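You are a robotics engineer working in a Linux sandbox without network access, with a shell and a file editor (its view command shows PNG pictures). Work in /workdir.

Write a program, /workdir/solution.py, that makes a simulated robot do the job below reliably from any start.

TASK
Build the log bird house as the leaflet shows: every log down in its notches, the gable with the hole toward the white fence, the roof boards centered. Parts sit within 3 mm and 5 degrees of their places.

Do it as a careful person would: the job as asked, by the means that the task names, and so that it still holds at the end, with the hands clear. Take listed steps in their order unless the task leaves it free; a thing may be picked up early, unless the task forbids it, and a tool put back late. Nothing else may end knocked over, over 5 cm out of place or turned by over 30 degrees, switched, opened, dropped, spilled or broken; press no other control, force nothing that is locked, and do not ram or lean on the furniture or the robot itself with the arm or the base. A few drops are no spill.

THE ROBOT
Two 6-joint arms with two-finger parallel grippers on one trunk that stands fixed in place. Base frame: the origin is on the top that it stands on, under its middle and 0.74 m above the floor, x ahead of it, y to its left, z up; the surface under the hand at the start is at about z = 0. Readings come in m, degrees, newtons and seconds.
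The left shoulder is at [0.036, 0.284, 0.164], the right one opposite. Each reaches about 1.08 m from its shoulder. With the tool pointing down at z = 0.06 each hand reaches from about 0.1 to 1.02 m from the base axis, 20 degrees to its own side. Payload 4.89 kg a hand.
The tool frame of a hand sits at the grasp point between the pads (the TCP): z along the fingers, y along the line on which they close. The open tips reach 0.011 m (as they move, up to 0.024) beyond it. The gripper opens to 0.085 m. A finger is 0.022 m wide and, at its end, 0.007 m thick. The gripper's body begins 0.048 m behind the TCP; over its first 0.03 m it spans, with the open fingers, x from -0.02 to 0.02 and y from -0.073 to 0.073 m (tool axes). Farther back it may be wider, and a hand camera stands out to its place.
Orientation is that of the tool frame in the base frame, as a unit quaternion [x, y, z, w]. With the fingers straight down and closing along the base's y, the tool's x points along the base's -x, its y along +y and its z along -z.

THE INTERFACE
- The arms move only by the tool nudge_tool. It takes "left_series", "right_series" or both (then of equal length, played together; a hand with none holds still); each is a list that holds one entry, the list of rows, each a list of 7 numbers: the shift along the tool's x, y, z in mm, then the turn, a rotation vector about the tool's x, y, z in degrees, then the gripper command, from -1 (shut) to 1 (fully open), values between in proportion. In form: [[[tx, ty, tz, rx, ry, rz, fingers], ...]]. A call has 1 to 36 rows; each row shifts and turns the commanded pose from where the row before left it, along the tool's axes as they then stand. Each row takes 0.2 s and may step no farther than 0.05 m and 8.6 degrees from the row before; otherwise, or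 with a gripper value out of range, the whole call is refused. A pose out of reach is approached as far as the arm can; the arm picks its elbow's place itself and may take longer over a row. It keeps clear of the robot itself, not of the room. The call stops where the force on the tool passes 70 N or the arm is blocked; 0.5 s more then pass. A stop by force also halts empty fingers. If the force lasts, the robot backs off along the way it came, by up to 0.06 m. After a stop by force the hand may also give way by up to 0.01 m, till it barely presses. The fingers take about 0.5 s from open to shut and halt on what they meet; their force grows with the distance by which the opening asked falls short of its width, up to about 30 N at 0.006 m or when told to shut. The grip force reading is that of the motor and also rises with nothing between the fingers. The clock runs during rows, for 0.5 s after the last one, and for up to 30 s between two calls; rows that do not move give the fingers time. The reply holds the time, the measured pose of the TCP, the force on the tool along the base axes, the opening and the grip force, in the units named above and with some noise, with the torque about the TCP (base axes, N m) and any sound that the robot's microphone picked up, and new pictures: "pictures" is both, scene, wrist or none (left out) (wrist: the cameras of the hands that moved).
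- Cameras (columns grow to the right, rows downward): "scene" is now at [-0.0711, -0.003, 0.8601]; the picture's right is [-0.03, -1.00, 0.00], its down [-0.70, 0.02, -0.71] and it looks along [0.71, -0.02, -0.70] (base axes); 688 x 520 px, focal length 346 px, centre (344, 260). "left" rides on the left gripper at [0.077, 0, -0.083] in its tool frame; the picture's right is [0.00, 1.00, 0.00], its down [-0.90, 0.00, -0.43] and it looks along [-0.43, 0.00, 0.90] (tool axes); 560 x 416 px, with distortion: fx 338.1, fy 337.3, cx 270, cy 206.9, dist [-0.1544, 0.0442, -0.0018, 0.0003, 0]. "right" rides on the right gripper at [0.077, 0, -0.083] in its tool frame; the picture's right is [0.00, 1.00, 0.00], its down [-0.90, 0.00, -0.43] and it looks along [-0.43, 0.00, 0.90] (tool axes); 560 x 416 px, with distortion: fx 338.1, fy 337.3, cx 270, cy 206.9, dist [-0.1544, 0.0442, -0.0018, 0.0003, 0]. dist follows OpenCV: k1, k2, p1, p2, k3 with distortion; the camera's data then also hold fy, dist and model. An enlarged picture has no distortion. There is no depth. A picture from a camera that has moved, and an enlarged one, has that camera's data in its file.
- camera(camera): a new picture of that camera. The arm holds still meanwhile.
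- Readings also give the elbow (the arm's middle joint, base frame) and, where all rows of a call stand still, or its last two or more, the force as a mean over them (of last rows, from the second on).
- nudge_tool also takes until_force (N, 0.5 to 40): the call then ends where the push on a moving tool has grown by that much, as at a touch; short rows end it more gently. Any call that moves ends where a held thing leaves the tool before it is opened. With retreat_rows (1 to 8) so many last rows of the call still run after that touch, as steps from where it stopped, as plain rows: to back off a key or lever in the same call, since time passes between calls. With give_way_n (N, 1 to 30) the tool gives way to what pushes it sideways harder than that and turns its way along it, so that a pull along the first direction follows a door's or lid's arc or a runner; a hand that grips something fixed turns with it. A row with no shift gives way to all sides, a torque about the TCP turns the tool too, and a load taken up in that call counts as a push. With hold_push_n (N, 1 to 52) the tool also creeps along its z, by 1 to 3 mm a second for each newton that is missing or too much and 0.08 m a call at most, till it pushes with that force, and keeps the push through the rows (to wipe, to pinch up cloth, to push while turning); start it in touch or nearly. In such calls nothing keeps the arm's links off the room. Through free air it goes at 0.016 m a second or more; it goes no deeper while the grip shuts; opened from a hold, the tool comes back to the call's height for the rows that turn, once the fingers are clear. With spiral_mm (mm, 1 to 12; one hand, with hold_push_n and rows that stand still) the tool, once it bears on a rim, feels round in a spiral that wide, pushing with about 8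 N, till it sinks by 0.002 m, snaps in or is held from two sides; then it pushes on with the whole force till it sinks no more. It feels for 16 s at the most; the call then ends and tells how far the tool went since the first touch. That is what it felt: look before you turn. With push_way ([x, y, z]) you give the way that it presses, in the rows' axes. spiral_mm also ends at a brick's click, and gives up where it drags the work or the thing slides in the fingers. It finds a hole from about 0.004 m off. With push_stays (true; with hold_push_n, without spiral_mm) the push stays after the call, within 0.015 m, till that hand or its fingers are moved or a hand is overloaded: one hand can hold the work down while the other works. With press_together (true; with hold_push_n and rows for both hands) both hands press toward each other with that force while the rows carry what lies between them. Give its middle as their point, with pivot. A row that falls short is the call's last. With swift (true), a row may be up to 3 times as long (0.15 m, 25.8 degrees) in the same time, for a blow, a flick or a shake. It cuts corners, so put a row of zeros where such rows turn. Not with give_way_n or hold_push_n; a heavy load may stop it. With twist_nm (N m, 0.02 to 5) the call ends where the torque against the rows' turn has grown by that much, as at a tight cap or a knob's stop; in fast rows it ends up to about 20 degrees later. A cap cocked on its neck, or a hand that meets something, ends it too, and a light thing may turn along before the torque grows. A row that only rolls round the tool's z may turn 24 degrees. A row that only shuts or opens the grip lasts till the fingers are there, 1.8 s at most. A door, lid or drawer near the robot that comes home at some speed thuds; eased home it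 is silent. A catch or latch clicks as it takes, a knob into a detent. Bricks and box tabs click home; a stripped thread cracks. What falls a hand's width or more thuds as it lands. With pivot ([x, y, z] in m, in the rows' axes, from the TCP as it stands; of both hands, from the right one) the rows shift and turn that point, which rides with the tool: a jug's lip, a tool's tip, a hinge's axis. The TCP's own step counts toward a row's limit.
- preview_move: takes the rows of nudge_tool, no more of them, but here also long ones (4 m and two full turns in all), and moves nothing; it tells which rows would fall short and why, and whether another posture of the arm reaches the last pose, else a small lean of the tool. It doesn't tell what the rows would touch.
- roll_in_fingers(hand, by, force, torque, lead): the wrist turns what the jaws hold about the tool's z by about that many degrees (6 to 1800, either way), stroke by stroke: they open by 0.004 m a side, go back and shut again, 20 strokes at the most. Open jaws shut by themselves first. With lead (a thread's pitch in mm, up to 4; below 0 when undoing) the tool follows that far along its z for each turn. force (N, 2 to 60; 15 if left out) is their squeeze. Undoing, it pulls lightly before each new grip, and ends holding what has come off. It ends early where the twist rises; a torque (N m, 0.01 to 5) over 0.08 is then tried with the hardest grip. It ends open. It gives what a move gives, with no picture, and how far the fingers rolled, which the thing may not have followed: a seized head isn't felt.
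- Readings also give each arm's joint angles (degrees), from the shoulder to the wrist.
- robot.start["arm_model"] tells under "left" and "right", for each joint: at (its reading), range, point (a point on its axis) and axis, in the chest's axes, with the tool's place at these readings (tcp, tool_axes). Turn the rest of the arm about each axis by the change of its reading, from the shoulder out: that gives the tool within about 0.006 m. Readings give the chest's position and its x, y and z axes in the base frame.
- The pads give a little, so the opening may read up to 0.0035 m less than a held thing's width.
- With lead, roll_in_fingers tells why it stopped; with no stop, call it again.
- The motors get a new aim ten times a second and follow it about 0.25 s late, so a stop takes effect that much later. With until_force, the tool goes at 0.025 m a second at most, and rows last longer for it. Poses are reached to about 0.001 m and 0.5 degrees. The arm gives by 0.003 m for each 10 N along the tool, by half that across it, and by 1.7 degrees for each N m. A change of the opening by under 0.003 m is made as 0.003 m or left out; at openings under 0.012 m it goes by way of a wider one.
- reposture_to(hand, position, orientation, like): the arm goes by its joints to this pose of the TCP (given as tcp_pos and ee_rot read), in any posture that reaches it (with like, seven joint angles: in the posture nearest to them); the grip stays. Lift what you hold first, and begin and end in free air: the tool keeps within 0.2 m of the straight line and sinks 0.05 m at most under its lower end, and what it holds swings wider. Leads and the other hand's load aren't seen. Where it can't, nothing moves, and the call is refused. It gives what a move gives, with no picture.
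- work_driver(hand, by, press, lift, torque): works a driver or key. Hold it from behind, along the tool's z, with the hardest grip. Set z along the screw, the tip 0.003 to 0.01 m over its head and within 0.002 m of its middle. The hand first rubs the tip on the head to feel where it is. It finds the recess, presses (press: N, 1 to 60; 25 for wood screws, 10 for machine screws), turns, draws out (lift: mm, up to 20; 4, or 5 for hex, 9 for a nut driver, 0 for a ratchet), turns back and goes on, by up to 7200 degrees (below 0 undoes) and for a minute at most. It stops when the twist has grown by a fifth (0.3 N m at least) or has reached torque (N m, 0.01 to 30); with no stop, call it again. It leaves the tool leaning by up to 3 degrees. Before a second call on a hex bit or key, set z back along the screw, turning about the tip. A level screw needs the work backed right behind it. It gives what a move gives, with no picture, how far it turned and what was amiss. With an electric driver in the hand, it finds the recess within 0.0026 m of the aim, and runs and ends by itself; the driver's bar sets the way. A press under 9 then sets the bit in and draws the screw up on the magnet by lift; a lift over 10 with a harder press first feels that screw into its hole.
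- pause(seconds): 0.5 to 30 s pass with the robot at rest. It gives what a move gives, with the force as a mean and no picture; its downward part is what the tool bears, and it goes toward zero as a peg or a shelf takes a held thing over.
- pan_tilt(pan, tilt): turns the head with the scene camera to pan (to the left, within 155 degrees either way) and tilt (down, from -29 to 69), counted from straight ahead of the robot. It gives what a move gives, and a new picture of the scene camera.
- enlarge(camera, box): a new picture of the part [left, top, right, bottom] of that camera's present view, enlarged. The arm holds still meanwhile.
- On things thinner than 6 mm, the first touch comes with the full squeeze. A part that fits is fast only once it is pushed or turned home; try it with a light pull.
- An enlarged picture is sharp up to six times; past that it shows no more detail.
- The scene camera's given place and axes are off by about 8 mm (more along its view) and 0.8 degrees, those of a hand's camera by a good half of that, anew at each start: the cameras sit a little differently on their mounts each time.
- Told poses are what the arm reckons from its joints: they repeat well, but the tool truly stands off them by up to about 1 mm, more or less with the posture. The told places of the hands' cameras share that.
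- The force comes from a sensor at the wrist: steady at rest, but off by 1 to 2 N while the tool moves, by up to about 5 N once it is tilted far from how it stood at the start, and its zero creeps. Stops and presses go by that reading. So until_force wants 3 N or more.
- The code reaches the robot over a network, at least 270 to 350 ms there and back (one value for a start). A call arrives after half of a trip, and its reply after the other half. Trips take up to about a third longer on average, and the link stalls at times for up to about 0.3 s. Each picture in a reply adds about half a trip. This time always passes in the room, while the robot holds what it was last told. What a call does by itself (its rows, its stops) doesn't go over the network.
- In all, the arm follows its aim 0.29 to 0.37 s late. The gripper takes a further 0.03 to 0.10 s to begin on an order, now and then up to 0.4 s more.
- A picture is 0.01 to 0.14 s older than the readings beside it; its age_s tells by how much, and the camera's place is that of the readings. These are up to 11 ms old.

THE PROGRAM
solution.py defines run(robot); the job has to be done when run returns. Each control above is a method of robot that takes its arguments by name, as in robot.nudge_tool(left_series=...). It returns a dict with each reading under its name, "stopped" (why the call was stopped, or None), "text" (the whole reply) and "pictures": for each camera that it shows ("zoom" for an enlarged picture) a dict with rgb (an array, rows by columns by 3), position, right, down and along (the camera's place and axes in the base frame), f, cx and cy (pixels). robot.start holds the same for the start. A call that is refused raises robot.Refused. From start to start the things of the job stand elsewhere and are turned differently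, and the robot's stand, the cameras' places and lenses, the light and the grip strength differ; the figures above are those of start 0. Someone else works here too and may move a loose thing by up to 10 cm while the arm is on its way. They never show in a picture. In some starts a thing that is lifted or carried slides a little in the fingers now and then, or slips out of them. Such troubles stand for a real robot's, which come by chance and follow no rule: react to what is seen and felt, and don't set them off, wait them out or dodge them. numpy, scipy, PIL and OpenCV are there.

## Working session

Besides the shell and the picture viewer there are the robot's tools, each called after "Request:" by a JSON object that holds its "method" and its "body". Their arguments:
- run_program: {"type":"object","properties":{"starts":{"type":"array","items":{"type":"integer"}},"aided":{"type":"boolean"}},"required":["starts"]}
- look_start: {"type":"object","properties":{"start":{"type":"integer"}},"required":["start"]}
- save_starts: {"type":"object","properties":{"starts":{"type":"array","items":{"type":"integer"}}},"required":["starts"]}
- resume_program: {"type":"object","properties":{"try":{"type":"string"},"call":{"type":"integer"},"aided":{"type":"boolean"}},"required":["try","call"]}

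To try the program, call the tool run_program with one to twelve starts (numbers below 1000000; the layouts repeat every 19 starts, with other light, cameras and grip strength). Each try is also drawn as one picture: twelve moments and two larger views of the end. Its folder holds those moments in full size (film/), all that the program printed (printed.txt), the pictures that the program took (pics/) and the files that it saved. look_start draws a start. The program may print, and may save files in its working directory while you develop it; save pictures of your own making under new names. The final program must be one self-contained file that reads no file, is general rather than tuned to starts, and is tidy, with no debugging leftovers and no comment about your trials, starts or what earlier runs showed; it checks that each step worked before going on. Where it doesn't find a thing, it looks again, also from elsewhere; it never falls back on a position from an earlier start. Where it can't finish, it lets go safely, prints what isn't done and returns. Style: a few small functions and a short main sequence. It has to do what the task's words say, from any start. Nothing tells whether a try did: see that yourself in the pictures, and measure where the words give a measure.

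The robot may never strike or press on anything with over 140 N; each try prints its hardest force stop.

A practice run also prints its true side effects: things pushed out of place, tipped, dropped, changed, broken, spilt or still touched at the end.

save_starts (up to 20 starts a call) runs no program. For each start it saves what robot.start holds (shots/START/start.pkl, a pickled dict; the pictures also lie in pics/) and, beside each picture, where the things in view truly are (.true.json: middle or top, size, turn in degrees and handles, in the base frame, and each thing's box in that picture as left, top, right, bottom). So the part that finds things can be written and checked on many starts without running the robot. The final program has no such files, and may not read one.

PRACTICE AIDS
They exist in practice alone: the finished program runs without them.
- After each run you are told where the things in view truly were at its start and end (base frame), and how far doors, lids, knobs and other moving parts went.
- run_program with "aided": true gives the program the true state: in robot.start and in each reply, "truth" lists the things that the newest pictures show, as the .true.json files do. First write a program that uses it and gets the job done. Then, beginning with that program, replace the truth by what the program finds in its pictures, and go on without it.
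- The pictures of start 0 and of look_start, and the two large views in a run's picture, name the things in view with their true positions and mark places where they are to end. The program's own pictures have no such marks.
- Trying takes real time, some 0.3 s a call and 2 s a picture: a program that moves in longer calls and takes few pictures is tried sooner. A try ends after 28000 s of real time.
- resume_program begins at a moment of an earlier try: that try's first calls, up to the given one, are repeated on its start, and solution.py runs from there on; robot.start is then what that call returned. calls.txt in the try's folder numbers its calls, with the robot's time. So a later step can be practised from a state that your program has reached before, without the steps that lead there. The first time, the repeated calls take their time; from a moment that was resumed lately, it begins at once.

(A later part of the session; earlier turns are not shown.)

```bash
cd /workdir && ls && wc -l src/*.py
```

```text
dev
pics
runs
shots
solution.py
src
start0
v
  218 src/a_geometry.py
  165 src/b_vision.py
  155 src/c_robot.py
  118 src/d_arm.py
  145 src/e_plan.py
  201 src/f_find.py
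  290 src/g_bench.py
  179 src/h_choose.py
  233 src/i_work.py
   74 src/j_main.py
 1778 total
```

```bash
cd /workdir && cat src/a_geometry.py src/b_vision.py
```

```text
"""Builds the log bird house.

The hand cameras find the parts by fitting their shapes to the edges in the pictures. A box model of the
room keeps arms and hands clear and decides which hand takes a part and how. Lengths are in metres.
"""
import collections
import copy
import functools
import itertools

import cv2
import numpy as np
from scipy.ndimage import maximum_filter, minimum_filter
from scipy.optimize import least_squares
from scipy.sparse.csgraph import shortest_path
from scipy.spatial import ConvexHull
from scipy.spatial.transform import Rotation

MM = 0.001
DEG = np.pi / 180
STEP_UNITS = np.repeat([MM, DEG], 3)


class Trouble(Exception):
    """A step that didn't work."""


# ---------------------------------------------------------------- poses (4 x 4 matrices)

def shift(x=0.0, y=0.0, z=0.0):
    pose = np.eye(4)
    pose[:3, 3] = x, y, z
    return pose


def twist(v):
    """The pose of a shift v[:3] and a rotation vector v[3:]."""
    pose = shift(*v[:3])
    pose[:3, :3] = cv2.Rodrigues(np.array(v[3:], float))[0]
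    return pose


def untwist(pose):
    return np.r_[pose[:3, 3], Rotation.from_matrix(pose[:3, :3]).as_rotvec()]


def turn(axis, degrees):
    return twist(np.eye(6)[3 + 'xyz'.index(axis)] * degrees * DEG)


def inv(pose):
    return np.linalg.inv(pose)


def apply(pose, points):
    return points @ pose[:3, :3].T + pose[:3, 3]


def apply_each(poses, points):
    return points @ poses[:, :3, :3].transpose(0, 2, 1) + poses[:, None, :3, 3]


def moved(frame, bodies):
    """Bodies are pairs of a shape and its pose."""
    return [(shape, frame @ pose) for shape, pose in bodies]


def unit(v):
    return v / np.linalg.norm(v, axis=-1, keepdims=True)


def level(pose):
    """The nearest pose that stands upright on the table."""
    return shift(*pose[:2, 3]) @ turn('z', np.arctan2(pose[1, 0], pose[0, 0]) / DEG)


def between(a, b, step):
    """Poses on the straight way from a to b, about a step apart."""
    v = untwist(inv(a) @ b)
    count = 1 + int((np.linalg.norm(v[:3]) + 0.3 * np.linalg.norm(v[3:])) / step)
    return [a @ twist(v * (k + 1) / count) for k in range(count)]


def gap(a, b):
    """Distance and angle (degrees) between two poses."""
    cosine = ((a[:3, :3] * b[:3, :3]).sum() - 1) / 2
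    return np.linalg.norm(a[:3, 3] - b[:3, 3]), np.arccos(min(1, max(-1, cosine))) / DEG


# ---------------------------------------------------------------- shapes

def block(x, y, z):
    """The corners of a box, from its ranges in mm."""
    return np.array(list(itertools.product(x, y, z))) * MM


def slab(outline):
    """The corners of an (x, z) outline in mm that is as thick as a log."""
    return np.array([(x, y, z) for x, z in outline for y in (-10, 10)]) * MM


class Shape:
    """A union of convex solids, with points along its edges and with boxes around it."""

    def __init__(self, solids, step=2.5 * MM, one_box=True):
        self.solids, self.step = solids, step
        groups = [np.concatenate(solids)] if one_box else solids
        self.boxes = [((g.max(0) + g.min(0)) / 2, np.ptp(g, axis=0) / 2) for g in groups]

    def crate(self):
        """The shape of the boxes, with a little to spare."""
        return Shape([middle + (half + 2 * MM) * block(*[(-1000, 1000)] * 3) for middle, half in self.boxes])

    def faces(self):
        faces = [np.unique(ConvexHull(s).equations.round(7), axis=0) for s in self.solids]
        most = max(map(len, faces))
        return np.array([np.r_[f, f[[0] * (most - len(f))]] for f in faces], np.float32)

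    def edges(self):
        """Rows of a point, the edge's direction and the normals of the two faces that meet there."""
        edges = np.array([row for solid in self.solids for row in self.edge_points(ConvexHull(solid))])
        for own, other in ((2, 3), (3, 2)):
            normal = edges[:, own]
            beyond = edges[:, 0] + unit(np.cross(np.cross(normal, edges[:, other]), normal)) * 0.2 * MM
            runs_on = self.holds(beyond - normal * 0.02 * MM) & ~self.holds(beyond + normal * 0.02 * MM)
            edges = edges[~runs_on]
        return edges

    def skin(self):
        """Points on the boxes, about a centimetre apart."""
        points = []
        for middle, half in self.boxes:
            grid = np.array(list(itertools.product(*[np.linspace(-1, 1, 2 + int(h / 0.007)) for h in half])))
            points.append(middle + half * grid[abs(grid).max(1) == 1])
        return np.concatenate(points)

    def edge_points(self, hull):
        for i, neighbours in enumerate(hull.neighbors):
            for j in neighbours[neighbours > i]:
                first, second = hull.equations[[i, j], :3]
                if first @ second < 0.98:
                    a, b = hull.points[np.intersect1d(hull.simplices[i], hull.simplices[j])]
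                    count = int(round(np.linalg.norm(b - a) / self.step))
                    for k in range(count):
                        yield a + (b - a) * (k + 0.5) / count, unit(b - a), first, second

    def heights(self, points):
        return np.tensordot(points.astype(np.float32), self.faces[..., :3], (-1, -1)) + self.faces[..., 3]

    def holds(self, points):
        return (self.heights(points).max(-1) < 0).any(-1)

    def cover(self, points, eye):
        """The share of the way from each point to the eye at which the shape ends; zero where it isn't in the way."""
        near, far = self.heights(points) + 0.05 * MM, self.heights(eye)
        share = near / (near - far + 1e-12)
        enter = np.where(near > 0, np.where(far < 0, share, 2), 0).max(-1)
        leave = np.where(far > 0, np.where(near < 0, share, -1), 1).min(-1)
        return (leave * (enter < leave)).max(-1)


def edges_of(bodies):
    return np.concatenate([shape.edges @ pose[:3, :3].T + np.outer([1, 0, 0, 0], pose[:3, 3]) for shape, pose in bodies])


def log_shape(length, notch, bottom=-11):
    """An eight-sided log along x, with a notch above and below near either end."""
    def piece(*rings):
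        return np.array([(x, sy * y, max(sz * z, bottom)) for x, ring in rings for y, z in ring
                         for sy in (-1, 1) for sz in (-1, 1)]) * MM

    full, eased, neck = [(10, 5.9), (5, 10.8)], [(10, 4.9), (5, 9.8)], [(10, 4.8), (9.2, 5.5)]
    inner, outer, end = notch - 10.6, notch + 10.6, length / 2
    solids = [piece((-inner, eased), (1 - inner, full), (inner - 1, full), (inner, eased))]
    for s in (-1, 1):
        solids.append(piece((s * inner, neck), (s * outer, neck)))
        solids.append(piece((s * outer, eased), (s * (outer + 1), full), (s * (end - 1), full), (s * end, eased)))
    return Shape(solids)


def gable_shape():
    """A gable along x; the origin is in the middle of its base."""
    def roof(x):
        return x, EAVE[1] + (EAVE[0] - x) * np.tan(PITCH * DEG)

    half = [[(84, 0), (84, 18.9), (78.3, 18.9), EAVE, (EAVE[0], 0)],
            [(EAVE[0], 0), EAVE, roof(55.6), (55.6, 0)],
            [(55.6, 5.4), roof(55.6), roof(34.4), (34.4, 5.4)],
            [(34.4, 0), roof(34.4), roof(11.6), (10.6, 60.5), (10.6, 0)]]
    middle = slab([(-10.6, 0), (10.6, 0), (10.6, RIDGE_SEAT), (-10.6, RIDGE_SEAT)])
    return Shape([middle] + [slab([(s * x, z) for x, z in outline]) for outline in half for s in (-1, 1)], one_box=False)


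def fence_shape():
    posts = [block((125.5, 130.5), (y - 2.5, y + 2.5), (22, 38)) for y in range(-75, 76, 25)]
    return Shape([block((125, 131), (-80, 80), (38, 43))] + posts)


EAVE, PITCH, RIDGE_SEAT = (73.9, 12.9), 38.0, 52.5
SHORT, LONG, GABLE = log_shape(150, 45), log_shape(180, 60), gable_shape()
BOARD = Shape([block((-90, 90), (-19, 19), (-4.5, 4.5))])

# The floor's origin is under the middle of the house, and its x points to the fence.
FLOOR = [(Shape([block((-100, 135), (-90, 90), (0, 22))]), shift()), (fence_shape(), shift())]
FLOOR += [(log_shape(180, 60, bottom=0), shift(0, y * MM, 22 * MM)) for y in (-45, 45)]

# A stand's origin is under the middle of its card's lower edge, and the card leans toward its x.
STAND = [(Shape([block((0, 3), (-208, 208), (0, 306))], 8 * MM), shift(z=3 * MM) @ turn('y', 30)),
         (Shape([block((0, 195), (-208, 208), (0, 3))], 8 * MM), shift())]

# The porch rail's origin is under its inner edge; a post stands on it.
RAIL_TOP = [(Shape([block((400, 950), (-162, 0), (89, 90))], 10 * MM), shift())]
RAIL = [(Shape([block((-500, 1500), (-162, 0), (0, 90)), block((950, 1150), (-162, -20), (90, 1000))], one_box=False), shift())]
TABLE = [(Shape([block((-500, 1500), (-1500, 1500), (-500, 0))]), shift())]


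# ---------------------------------------------------------------- pictures

FAINT = 0.05
TONES = np.array([[0.25, 0.25, 0.25], [1, 0, -1], [-0.7, 1.4, -0.7]], np.float32).T


class View:
    """A picture with its camera; screens are the (shape, pose) of what stands before the lens."""

    def __init__(self, picture, mount=np.eye(4), offset=np.zeros(3)):
        self.told = shift(*(picture['position'] + offset))
        axes = np.column_stack([picture['right'], picture['down'], picture['along']])
        self.told[:3, :3] = Rotation.from_matrix(axes).as_matrix()
        self.pose = self.told @ mount
        self.focal = np.array([picture['f'], picture.get('fy', picture['f'])])
        self.centre = np.array([picture['cx'], picture['cy']])
        self.dist = picture.get('dist', np.zeros(5))
        self.rgb = cv2.GaussianBlur(picture['rgb'].astype(np.float32), (0, 0), 0.7)
        self.screens = []

    def project(self, points):
        local = apply(inv(self.pose), points)
        x, y = np.moveaxis(local[..., :2] / np.maximum(local[..., 2:], MM), -1, 0).clip(-1.5, 1.5)
        k1, k2, p1, p2 = self.dist[:4]
        r2 = x * x + y * y
        grow = 1 + k1 * r2 + k2 * r2 * r2
        bent = np.stack([x * grow + 2 * p1 * x * y + p2 * (r2 + 2 * x * x),
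                         y * grow + p1 * (r2 + 2 * y * y) + 2 * p2 * x * y], -1)
        return bent * self.focal + self.centre

    def colours(self, pixels):
        return cv2.remap(self.rgb, pixels.astype(np.float32), None, cv2.INTER_LINEAR, borderMode=cv2.BORDER_REPLICATE)

    def shows(self, points, others=()):
        """Which points lie in the picture and behind nothing."""
        pixels = self.project(points)
        seen = ((pixels > 3) & (pixels < np.array(self.rgb.shape[1::-1]) - 4)).all(-1)
        for shape, pose in self.screens + list(others):
            back = inv(pose)
            seen[seen] = shape.cover(apply(back, points[seen]), apply(back, self.pose[:3, 3])) <= 0
        return seen


class Outline:
    """The outline that bodies (shape, pose within the frame) have in a view, and the contrast across it."""

    def __init__(self, view, bodies, frame, others, reach):
        self.view, self.reach = view, reach
        placed = moved(frame, bodies)
        edges = edges_of(placed)
        facing = np.einsum('nij,nj->ni', edges[:, 2:], unit(view.pose[:3, 3] - edges[:, 0]))
        edges = edges[(facing.min(1) < 0) & (facing.max(1) > 0)]
        outward = unit(edges[:, 2] + edges[:, 3])
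        seen = view.shows(edges[:, 0], placed + list(others))
        points, along, outward = edges[seen, 0], edges[seen, 1], outward[seen]
        self.points = apply(inv(frame), points)
        self.pixels = view.project(points)
        normals = unit((view.project(points + along * MM) - self.pixels)[:, ::-1] * (1, -1) + 1e-9)
        self.normals = normals * np.sign(((view.project(points + outward * MM) - self.pixels) * normals).sum(1, keepdims=True))
        self.slopes = np.stack([self.offsets(frame @ twist(step)) for step in np.eye(6) * 1e-4], 1) / 1e-4
        self.contrast = self.measure() if len(points) else np.zeros((0, 4 * reach + 1))

    def offsets(self, frame):
        """How far the outline moves outward, in pixels, with the bodies at another frame."""
        return ((self.view.project(apply(frame, self.points)) - self.pixels) * self.normals).sum(1)

    def measure(self):
        steps = np.arange(-2 * self.reach - 1, 2 * self.reach + 2) / 2
        rgb = self.view.colours(self.pixels[:, None] + self.normals[:, None] * steps[:, None])
        tones = (rgb[:, 2:] - rgb[:, :-2]) @ TONES
        level = cv2.blur(rgb.mean(-1), (13, 1))[:, 1:-1]
        return np.linalg.norm(tones, axis=-1) / (level + 25)

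    def nearest_edges(self, within):
        """For each point the offset to the clearest edge nearby, and how clear that is (0 to 1)."""
        c, rows = self.contrast, np.arange(len(self.contrast))
        steps = np.arange(1 - 2 * self.reach, 2 * self.reach) / 2
        peaks = c[:, 1:-1] * (c[:, 1:-1] >= c[:, :-2]) * (c[:, 1:-1] > c[:, 2:])
        best = (peaks * np.exp(-(steps / within) ** 2) * (abs(steps) <= 1.5 * within)).argmax(1)
        a, b, d = (c[rows, best + k] for k in range(3))
        offset = steps[best] + 0.25 * (a - d) / np.minimum(a - 2 * b + d, -1e-9)
        strength = peaks[rows, best] * (abs(steps[best]) <= 1.5 * within)
        return np.where(strength > 0, offset, 0), strength ** 2 / (strength ** 2 + FAINT ** 2)


def scan(outlines, spread):
    """The step, among a grid over the three widest freedoms, that gathers the most contrast."""
    slopes = np.concatenate([o.slopes for o in outlines])
    contrast = np.concatenate([o.contrast for o in outlines]).astype(np.float32)
    keep = slice(None, None, 1 + len(slopes) // 700)
    slopes, contrast = slopes[keep], (contrast / (contrast + 3 * FAINT))[keep]
    travel = np.percentile(abs(slopes), 98, axis=0) * spread
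    wide = np.argsort(-travel)[:3]
    halves = np.clip(np.ceil(travel[wide] / 1.5), 1, 9).astype(int)
    steps = np.zeros((np.prod(2 * halves + 1), 6))
    steps[:, wide] = list(itertools.product(*[np.linspace(-1, 1, 2 * h + 1) for h in halves])) * spread[wide]
    coarse = (travel[wide] / halves).max()
    contrast = cv2.dilate(contrast, np.ones((1, 2 * int(coarse / 1.5) + 1), np.uint8))
    columns = ((steps @ slopes.T) * 2 + contrast.shape[1] / 2).astype(np.int32).clip(0, contrast.shape[1] - 1)
    best = steps[contrast[np.arange(len(slopes)), columns].sum(1).argmax()]
    narrower = spread.copy()
    narrower[wide] *= np.minimum(1, 2 / halves)
    return best, narrower, coarse


class Fit:
    """The frame, within spread (mm and degrees along its own axes) of a guess, that lays bodies on the pictures' edges.

    match is the share of their outline that has an edge under it; doubt is how loosely each freedom is held.
    """

    def __init__(self, views, bodies, guess, spread, others=()):
        spread = np.array(spread) * STEP_UNITS
        self.pose, self.match, self.support, self.doubt, self.outlines = guess, 0.0, -np.inf, spread, []
        left, coarse = spread, np.inf
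        while coarse > 1.6:
            outlines = [Outline(v, bodies, self.pose, others, 60 if coarse > 4 else 16) for v in views]
            if sum(len(o.points) for o in outlines) < 20:
                return
            step, left, coarse = scan(outlines, left)
            self.pose = self.pose @ twist(step)
        for within in (2.5, 1.8, 1.2, 1.2):
            self.outlines = [Outline(v, bodies, self.pose, others, 5) for v in views]
            self.settle(within, untwist(inv(guess) @ self.pose), spread)

    def settle(self, within, strayed, spread):
        slopes = np.concatenate([o.slopes for o in self.outlines])
        offsets, clear = np.concatenate([o.nearest_edges(within) for o in self.outlines], 1)
        step = np.zeros(6)
        for _ in range(4):
            weights = clear / (1 + ((offsets - slopes @ step) / (within / 2)) ** 2)
            normal = slopes.T @ (slopes * weights[:, None]) / 2 + np.diag(spread ** -2.0)
            step = np.linalg.solve(normal, slopes.T @ (weights * offsets) / 2 - strayed / spread ** 2)
        self.pose = self.pose @ twist(step)
        self.covariance = inv(normal)
        self.doubt = np.sqrt(np.diag(self.covariance))
        self.hits = clear * (abs(offsets - slopes @ step) < 1)
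        self.match = self.hits.sum() / max(len(offsets), 20)
        self.support = (self.hits - 0.5).sum()


def calibrate(views, frame):
    """How the camera truly sits on its mount, and the floor's frame, from views of the floor."""
    usual = np.r_[(4.5, 4.5, 4.5, 0.45, 0.45, 0.45) * STEP_UNITS, (50, 50, 0.7, 0.2, 0.2, 10) * STEP_UNITS]
    x = np.zeros(12)

    def misses(x):
        floor = frame @ twist(x[6:])
        return np.r_[x / usual, np.ravel([weigh @ untwist(inv(told @ twist(x[:6]) @ seen) @ floor) for told, seen, weigh in sightings])]

    for spread in (20, 8, 4):
        sightings = []
        for view in views:
            view.pose = view.told @ twist(x[:6])
            fit = Fit([view], FLOOR, frame @ twist(x[6:]), spread * np.array([1, 1, 0.6, 0.06, 0.06, 0.15]))
            if fit.match > 0.45:
                noise = 4 * fit.covariance + np.diag(((0.5, 0.5, 0.5, 0.15, 0.15, 0.1) * STEP_UNITS) ** 2)
                sightings.append((view.told, inv(view.pose) @ fit.pose, inv(np.linalg.cholesky(noise))))
        x = least_squares(misses, x, loss='soft_l1', x_scale=usual).x
        print('calibration', len(sightings), abs(misses(x)[12:]).reshape(-1, 6).max(1), x / np.tile(STEP_UNITS, 2))  #D
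    if (abs(misses(x)[12:]).reshape(-1, 6).max(1) < 3).sum() < max(4, len(views) - 1):
        raise Trouble('the views of the floor do not agree')
    return twist(x[:6]), level(frame @ twist(x[6:]))
```

```bash
cd /workdir && cat src/c_robot.py src/d_arm.py src/e_plan.py
```

```text
# ---------------------------------------------------------------- the robot's build

SIDES = {'left': 1, 'right': -1}
WIDE_OPEN = 0.085
DOWN = np.diag([-1.0, 1.0, -1.0, 1.0])
LENS = shift(0.077, 0, -0.083) @ turn('y', -25.5) @ turn('z', 90)
WRIST, UPPER_ARM, FOREARM = 0.242, 0.425, 0.392
UP = np.array([0.0, 0.0, 1.0])
PLENTY = 0.03

PALM = Shape([block((-20, 20), (-73, 73), (-90, -48)), block((-55, -30), (-18, 18), (-127, -88)),
              block((35, 102), (-18, 18), (-125, -78))], one_box=False)


def pointing(x, y, z, yaw=0, tilt=0, lean=0):
    """A tool's pose; with no tilt or lean its fingers point straight down."""
    return shift(x, y, z) @ turn('z', yaw) @ turn('y', tilt) @ turn('x', lean) @ DOWN


def fingertip(width):
    """How far the tips reach beyond the tool's origin."""
    return np.sqrt(0.057 ** 2 - (width / 2 - 0.0055) ** 2) - 0.0327


@functools.lru_cache(None)
def fingers(millimetres):
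    half, tip = millimetres / 2, fingertip(millimetres * MM) / MM
    pads = [block((-11, 11), (s * half, s * (half + 8)), (tip - 38, tip)) for s in (-1, 1)]
    knuckles = [block((-17, 17), (s * half, s * (half + 33)), (-48, tip - 34)) for s in (-1, 1)]
    return Shape(pads + knuckles, one_box=False)


@functools.lru_cache(None)
def finger_screen(millimetres):
    """A little more than what the fingers hide from a camera."""
    half, tip = millimetres / 2, fingertip(millimetres * MM) / MM
    pads = [np.r_[block((-13, 13), (s * (half - 1.5), s * (half + 11)), (tip + 2,)),
                  block((-16, 16), (s * (half - 1.5), s * (half + 19)), (tip - 40,))] for s in (-1, 1)]
    knuckles = [np.r_[block((-17, 17), (s * (half - 1.5), s * (half + 27)), (tip - 35,)),
                      block((-22, 22), (s * 4, s * 73), (-52, -90))] for s in (-1, 1)]
    return Shape(pads + knuckles)


def arm_axes(side, place, way):
    """The arm's base and wrist, and its directions ahead, inward and along the wrist, for a tool's place and z."""
    s = SIDES[side]
    base, wrist = np.array([0.06, 0.42 * s, 0.164]), place - WRIST * way
    x, y, _ = (wrist - base).T
    heading = np.arctan2(y, x) + s * np.arcsin(np.minimum(0.134 / np.hypot(x, y), 1))
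    ahead = np.column_stack([np.cos(heading), np.sin(heading), 0 * x])
    leftward = np.cross(UP, ahead)
    return base, wrist, ahead, -s * leftward, unit(np.cross(way, leftward))


def rolls(side, poses):
    """The angle of the last joint."""
    x, z = poses[:, :3, 0], poses[:, :3, 2]
    along = arm_axes(side, poses[:, :3, 3], z)[4]
    return np.arctan2((x * np.cross(z, along)).sum(1), -(x * along).sum(1))


def links(side, poses):
    """The arm's links as capsules (from, to, radius) for tool poses, and how far within easy reach these are."""
    z = poses[:, :3, 2]
    base, wrist, ahead, inward, along = arm_axes(side, poses[:, :3, 3], z)
    hinge = wrist - 0.1 * along
    out, up = ((hinge - base) * ahead).sum(1), hinge[:, 2] - base[2]
    span = np.hypot(out, up)
    lean = np.arctan2(out, up) - np.arccos(np.minimum((UPPER_ARM ** 2 + span ** 2 - FOREARM ** 2) / (2 * UPPER_ARM * span), 1))
    upper = ahead * np.sin(lean)[:, None] + UP * np.cos(lean)[:, None]
    shoulder = base + 0.138 * inward
    elbow = base + 0.007 * inward + UPPER_ARM * upper
    below = 0.03 * (ahead * np.cos(lean)[:, None] - UP * np.sin(lean)[:, None])
    corners = [shoulder + below + way * 0.036 * inward for way in (-1, 1)]
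    capsules = [(corner, corner + 0.44 * upper, 0.032) for corner in corners]
    capsules += [(shoulder, shoulder + 0.42 * upper, 0.058), (shoulder - 0.1 * inward, shoulder + 0.04 * inward, 0.06),
                 (elbow - 0.025 * inward, elbow + 0.17 * inward, 0.058), (elbow, hinge - 0.127 * inward, 0.038),
                 (hinge - 0.165 * inward, hinge, 0.04), (hinge - 0.035 * along, wrist, 0.04),
                 (wrist - 0.037 * z, wrist + 0.117 * z, 0.04)]
    limits = [span - 0.3, 2 * (0.808 - span), 0.1 * (168 * DEG - abs(rolls(side, poses))),
              0.3 * (0.93 - abs((z * inward).sum(1))), 0.2 * (along[:, 2] + 0.8), 0.2 * ((along * ahead).sum(1) + 0.1)]
    return capsules, np.min(limits, 0)


def blend(side, a, b, shares):
    """Poses on the way from a to b; the last joint turns evenly and so stays in its range."""
    ends = np.array([a, b])
    weights = np.column_stack([1 - shares, shares])
    place, z, roll = weights @ ends[:, :3, 3], unit(weights @ ends[:, :3, 2]), weights @ rolls(side, ends)[:, None]
    along = arm_axes(side, place, z)[4]
    x = np.sin(roll) * np.cross(z, along) - np.cos(roll) * along
    poses = np.tile(np.eye(4), (len(shares), 1, 1))
    poses[:, :3] = np.stack([x, np.cross(z, x), z, place], -1)
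    return poses


# ---------------------------------------------------------------- clearances

def boxes_of(bodies):
    """Obstacles are rounded boxes: the way into their frame, their half sizes and their rounding."""
    return [(inv(pose @ shift(*middle)), half, 0.0) for shape, pose in bodies for middle, half in shape.boxes]


def capsule_box(a, b, radius):
    pose = shift(*(a + b) / 2)
    pose[:3, :3] = np.linalg.svd((b - a)[None])[2].T
    return inv(pose), np.array([np.linalg.norm(b - a) / 2, 0, 0]), radius


def hand_boxes(pose, width):
    return boxes_of([(PALM, pose), (fingers(round(width / MM)), pose)])


def arm_boxes(side, pose, width):
    return [capsule_box(a[0], b[0], radius) for a, b, radius in links(side, pose[None])[0]] + hand_boxes(pose, width)


def clearance(clouds, boxes, plenty=PLENTY + 0.01):
    """For each cloud of points its least distance from the boxes, up to a distance that is plenty."""
    least = np.full(len(clouds), plenty, float)
    if not boxes:
        return least
    backs, halves, radii = (np.array(column, np.float32) for column in zip(*boxes))

    def distances(points, k):
        beyond = abs(backs[k, :3, :3] @ points + backs[k, :3, 3:]) - halves[k, :, None]
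        return np.sqrt((np.maximum(beyond, 0) ** 2).sum(1)) + np.minimum(beyond.max(1), 0) - radii[k, None]

    clouds = clouds.astype(np.float32).transpose(0, 2, 1)
    middles = clouds.mean(2)
    sizes = np.sqrt(((clouds - middles[..., None]) ** 2).sum(1).max(1))
    near, cloud = np.nonzero(distances(middles.T, slice(None)) - sizes < plenty)
    for part in (slice(first, first + 500) for first in range(0, len(near), 500)):
        np.minimum.at(least, cloud[part], distances(clouds[cloud[part]], near[part]).min(1))
    return least


def shape_clearance(shape, poses, boxes):
    return clearance(apply_each(poses, shape.skin), boxes)


def arm_clearance(side, poses, boxes):
    """The room that is left around the arm and the palm, beyond what they need; below zero where out of reach."""
    capsules, room = links(side, poses)
    room = np.minimum(room, PLENTY)
    for a, b, radius in capsules:
        left = room > -0.02
        shares = np.linspace(0, 1, 2 + int(np.linalg.norm(b[0] - a[0]) / 0.02))[:, None]
        points = a[left, None] + (b - a)[left, None] * shares
        room[left] = np.minimum(room[left], clearance(points, boxes, radius + 0.04) - radius - 0.007)
    left = room > -0.02
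    room[left] = np.minimum(room[left], shape_clearance(PALM, poses[left], boxes) - 0.007)
    return room


# ---------------------------------------------------------------- an arm

class Arm:
    """One arm: its moves, its camera and what it holds (part, at the pose hold within the tool's frame)."""

    def __init__(self, robot, side):
        self.robot, self.side = robot, side
        self.rest = pointing(0.48, 0.28 * SIDES[side], 0.5)
        self.mount, self.offset, self.bias = np.eye(4), np.zeros(3), np.zeros(3)
        self.asked = WIDE_OPEN
        self.part = self.hold = None
        self.read(robot.start)
        self.pose = self.measured

    def read(self, reply):
        self.measured = shift(*(reply[self.side + '_tcp_pos'] + self.bias))
        self.measured[:3, :3] = Rotation.from_quat(reply[self.side + '_ee_rot']).as_matrix()
        self.width = reply[self.side + '_gripper_width']
        if self.width < 0.01:
            self.part = None
        self.force = np.array(reply[self.side + '_contact_force'])  #D

    def nudge(self, steps, **options):
        rows = [[*map(float, step / STEP_UNITS), 2 * self.asked / WIDE_OPEN - 1] for step in steps]
        return self.robot.nudge_tool(**{self.side + '_series': [rows]}, **options)

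    def play(self, poses, **options):
        """Runs through the poses, one to a row. Tells why it stopped short, if it did."""
        for first in range(0, len(poses), 36):
            chain = [self.pose, *poses[first:first + 36]]
            reply = self.nudge([untwist(inv(a) @ b) for a, b in zip(chain, chain[1:])], pictures='none', **options)
            self.read(reply)
            self.pose = chain[-1]
            if reply['stopped']:
                self.pose = self.measured
                return reply['stopped']
        return None

    def rows_to(self, start, goal, pace):
        """Poses from start to goal that begin and end gently."""
        fine = blend(self.side, start, goal, np.linspace(0, 1, 13))
        count = int(np.ceil(12 * max(effort(a, b, pace) for a, b in zip(fine, fine[1:])) + 1.05))
        weights = np.r_[0.3, 0.7, np.ones(count - 3), 0.7, 0.3] if count > 2 else np.ones(count)
        return list(blend(self.side, start, goal, np.cumsum(weights) / weights.sum()))

    def follow(self, *goals, pace=1.0, **options):
        stops = [self.pose, *goals]
        return self.play([pose for a, b in zip(stops, stops[1:]) for pose in self.rows_to(a, b, pace)], **options)

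    def grip(self, opening):
        self.asked = min(opening, WIDE_OPEN)
        self.play([self.pose])

    def look(self):
        """A view from the hand. Its camera's place tells the tool's pose more steadily than the readings do."""
        reply = self.nudge([np.zeros(6)], pictures='wrist')
        view = View(reply['pictures'][self.side], self.mount, self.offset)
        self.pose = view.told @ inv(LENS)
        self.bias = self.pose[:3, 3] - reply[self.side + '_tcp_pos']
        self.read(reply)
        view.screens = [(finger_screen(round(self.width / MM)), self.pose)]
        return view

    def boxes(self, pose):
        load = [(self.part.kind.shape, pose @ self.hold)] if self.part else []
        return arm_boxes(self.side, pose, self.width) + boxes_of(load)

    def room(self, poses, boxes):
        """The room that is left around the arm, its fingers and what they hold."""
        room = arm_clearance(self.side, poses, boxes)
        near = room > -0.02
        tips = shape_clearance(fingers(round(max(self.asked, self.width) / MM)), poses[near], boxes)
        if self.part:
            tips = np.minimum(tips, shape_clearance(self.part.kind.shape, poses[near] @ self.hold, boxes))
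        room[near] = np.minimum(room[near], tips - 3 * MM)
        return room

    def route(self, goal, boxes):
        """The stops on a good way to a goal; where the usual stops don't do, others around both ends are tried."""
        stops, chance = [self.pose, goal, self.rest], np.random.default_rng(0)
        for end in (self.pose, goal):
            stops += [shift(z=rise) @ end for rise in (0.04, 0.1, 0.18)]
            for turned in blend(self.side, shift(z=0.04) @ end, self.rest, np.array([0.15, 0.35, 0.6])):
                stops += [turned, shift(*(turned - end)[:3, 3]) @ end]
        way = self.way_through(np.array(stops), boxes)
        for size in () if way else np.linspace(0.1, 1, 60):
            for end in (self.pose, goal):
                stops.append(shift(*size * chance.normal((0, 0, 0.1), 0.07)) @ end @ twist(np.r_[0, 0, 0, size * chance.normal(0, 0.35, 3)]))
        return way or self.way_through(np.array(stops), boxes)

    def way_through(self, stops, boxes):
        """The way from the first stop to the second that is short and well clear of the boxes; empty if there is none."""
        rooms = self.room(stops, boxes)
        free = (rooms > 0) | (np.arange(len(stops)) < 2)
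        stops, rooms, angles = stops[free], rooms[free], rolls(self.side, stops[free])
        rows = np.array([[effort(a, b, 1) for a in stops] for b in stops]) + abs(angles - angles[:, None]) / (16 * DEG)
        costs, known = 3 + rows, set()
        while len(known) < 500:
            before, way = shortest_path(costs, directed=False, indices=1, return_predecessors=True)[1], [0]
            while before[way[-1]] >= 0:
                way.append(before[way[-1]])
            legs = {(min(leg), max(leg)) for leg in zip(way, way[1:])} - known
            if not legs:
                return list(stops[way[1:]])
            for i, j in legs:
                room = self.room(blend(self.side, stops[i], stops[j], np.linspace(0, 1, 4 + int(2 * rows[i, j]))), boxes)
                passable = room.min() > min(0, rooms[[i, j]].min() - 2 * MM)
                costs[i, j] = costs[j, i] = passable * (3 + rows[i, j] * (1 + 6 * np.mean((1 - room / PLENTY) ** 2)))
            known |= legs
        return []


def effort(a, b, pace):
    """How many rows it takes from one pose to another."""
    distance, angle = gap(a, b)
    return max(distance / (0.045 * pace), angle / 8)


# ---------------------------------------------------------------- parts, their places and the ways to hold them

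TILTS = 0, -8, 8, -16, 16, -25, 25, -35, 35, -45, 45, -55, 55
GRASP = np.dtype([('tool', float, (4, 4)), ('way', float, 3), ('width', int), ('cost', float)])


class Kind:
    """What the parts of one kind share: a shape, the turns that leave it the same, its rests on a table, and grasps.

    A hold is (roll about x, width, height of the line that the tool aims at, how far below it the tips reach,
    offsets along x, cost), in degrees and mm. Each is tried with the tool tilted about its closing line.
    Grasps from which the camera sees the mark count as better. A round part follows fingers that lean,
    and how it is rolled shows only from close by.
    """

    def __init__(self, name, shape, tint, turns, mark, holds, is_round=False):
        self.name, self.shape, self.tint, self.is_round = name, shape, tint, is_round
        self.rolls = (0, 90, 45, 135) if is_round else (0,)
        self.turns = np.array([shift()] + [turn(axis, 180) for axis in turns])
        self.corners = np.concatenate(shape.solids)
        self.spine = np.linspace(-0.95, 0.95, 9)[:, None] * (self.corners[:, 0].max(), 0, 0) + UP * (self.corners[:, 2].min() + 4.5 * MM)
        self.rests = [self.rest(roll) for roll in sorted({hold[0] for hold in holds}, key=abs)]
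        grasps = []
        for roll, width, height, reach, offsets, cost in holds:
            for offset, tilt in itertools.product(offsets, TILTS):
                beyond = (reach - 11 * np.sin(abs(tilt) * DEG)) / np.cos(tilt * DEG)
                tool = shift(offset * MM, 0, height * MM) @ turn('x', roll) @ turn('y', tilt) @ DOWN
                tool = tool @ shift(z=beyond * MM - fingertip(width * MM))
                x, y, z = apply(inv(tool @ LENS), np.array(mark) * MM)
                awkward = (tilt / 25) ** 2 + (offset / 30) ** 2 + max(-tilt / 12, 0) ** 2 + 3 * (abs(y) > 0.55 * z)
                grasps.append((tool, turn('x', roll)[:3, 2], width, cost + awkward))
        grasps = np.rec.array(grasps, GRASP)
        self.grasps = grasps[shape_clearance(PALM, grasps.tool, boxes_of([(shape, shift())])) > 5 * MM]

    def rest(self, roll):
        """The pose in which it lies on the table, rolled by so many degrees."""
        return shift(z=-apply(turn('x', roll), self.corners)[:, 2].min()) @ turn('x', roll)


def log_kind(name, shape, notch):
    offsets = [o for o in (0, -10, 10, -20, 20, -30, 30, -42, 42) if abs(o) < notch - 12] + [-notch - 20, notch + 20]
    holds = [(0, 20, 0, reach, offsets, cost) for reach, cost in ((8.3, 0), (5.3, 1), (2.5, 3))]
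    return Kind(name, shape, 'wood', 'xyz', (10 - notch, 0, 8), holds, is_round=True)


SHORT_LOG, LONG_LOG = log_kind('short log', SHORT, 45), log_kind('long log', LONG, 60)
GABLE_END = Kind('gable', GABLE, 'wood', 'z', (-76, 0, 15),
                 [(0, 20, 30, 10, (0, -12, 12, -24, 24, -36, 36), 0), (90, 60, 30, 5, (0,), 0), (-90, 60, 30, 5, (0,), 0)])
ROOF_BOARD = Kind('roof board', BOARD, 'green', 'xyz', (-90, 0, 4),
                  [(0, 38, 0, 1.5, (0, -10, 10, -20, 20, -30, 30, -45, 45, -60, 60), 0)])
KINDS = SHORT_LOG, LONG_LOG, GABLE_END, ROOF_BOARD


class Part:
    """A loose part. A perched one may lie on other things; hole tells for a gable whether it is the one with the hole."""

    def __init__(self, kind, pose, match, perched=False):
        self.kind, self.pose, self.match, self.perched = kind, pose, match, perched
        self.hole, self.ring, self.penalty, self.tried = None, None, 0, []

    @property
    def body(self):
        return self.kind.shape, self.pose

    @property
    def spine(self):
        return apply(self.pose, self.kind.spine)

    def fits(self, place):
        return self.kind is place.kind and self.hole == place.hole

    def matches(self, other):
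        return other.kind is self.kind and min(np.linalg.norm(self.spine - spine, axis=1).max() for spine in (other.spine, other.spine[::-1])) < 0.03

    def runs_into(self, bodies):
        return clearance(self.spine[None], boxes_of(bodies))[0] < 2 * MM


class Place:
    """Where a part belongs on the floor; the fingers let go of it at release, and it comes down to there with a slant."""

    def __init__(self, name, kind, pose, release=shift(), slant=0.0, hole=None):
        self.name, self.kind, self.pose, self.release, self.slant, self.hole = name, kind, pose, pose @ release, slant, hole

    def above(self, height):
        return self.release @ shift(0, self.slant * min(height, 8 * MM), height)

    def holds(self, pose):
        """Whether a part at a pose on the floor sits in this place."""
        spines = apply_each(pose @ self.kind.turns, self.kind.spine)
        return np.linalg.norm(spines - apply(self.pose, self.kind.spine), axis=2).max(1).min() < 3 * MM


def leaflet_steps():
    """The places, step by step as on the leaflet."""
    steps = []
    for layer in range(3):
        z = (33 + 22 * layer) * MM
        steps.append([Place(f'short log in layer {layer + 1}', SHORT_LOG, shift(x * MM, 0, z) @ turn('z', 90)) for x in (60, -60)])
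        steps.append([Place(f'long log in layer {layer + 1}', LONG_LOG, shift(0, y * MM, z + 11 * MM)) for y in (45, -45)])
    top = shift(z=88 * MM)
    steps.append([Place(name, GABLE_END, top @ shift(x * MM) @ turn('z', 90), hole=x > 0)
                  for name, x in (('gable with the hole', 60), ('plain gable', -60))])
    steps.append([Place('ridge log', LONG_LOG, top @ shift(z=(RIDGE_SEAT + 5.5) * MM))])
    slopes = [top @ turn('z', side) @ shift(0, -EAVE[0] * MM, EAVE[1] * MM) @ turn('x', PITCH) for side in (0, 180)]
    steps.append([Place('lower roof board', ROOF_BOARD, s @ shift(0, 19 * MM, 4.5 * MM), shift(0, 1.2 * MM, 0.3 * MM), 0.5) for s in slopes])
    steps.append([Place('upper roof board', ROOF_BOARD, s @ shift(0, 57 * MM, 4.5 * MM), shift(0, 6.5 * MM, 7.5 * MM)) for s in slopes])
    return steps


STEPS = leaflet_steps()


def cramp(side, frames, grasps, boxes, spare, rise):
    """A cost for how cramped grasps of parts at frames are, with fingers that open by spare and rise; inf where they won't do."""
    tools, ways = frames @ grasps.tool, (frames[..., :3, :3] @ grasps.way[..., None])[..., 0]
    widths = np.broadcast_to(grasps.width, ways.shape[:-1])
    room = np.where(tools[..., 2, 2] < -0.45, PLENTY, -1.0)
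    for width, distance in itertools.product(set(widths.flat), (0, rise / 2, rise)):
        left = (room > 0) & (widths == width)
        poses = tools[left]
        poses[:, :3, 3] += ways[left] * distance
        free = links(side, poses)[1] > 0
        free[free] = shape_clearance(fingers(width + spare), poses[free], boxes) > 0.8 * MM
        room[left] = np.where(free, room[left], -1)
        if free.any():
            left &= room > 0
            room[left] = np.minimum(room[left], arm_clearance(side, poses[free], boxes))
    return np.where(room > 0, 2 * (1 - room / 0.015).clip(0) ** 2, np.inf)


def cheapest(costs, further, bound=np.inf):
    """The least sum, if under a bound, of the costs and of further ones that are slow to work out, and its index."""
    order, best = np.argsort(costs), None
    for first in range(0, len(order), 80):
        batch = order[first:first + 80]
        batch = batch[costs[batch] < bound]
        if not len(batch):
            break
        totals = costs[batch] + further(batch)
        if totals.min() < bound:
            bound, best = totals.min(), batch[totals.argmin()]
    return bound, best
```

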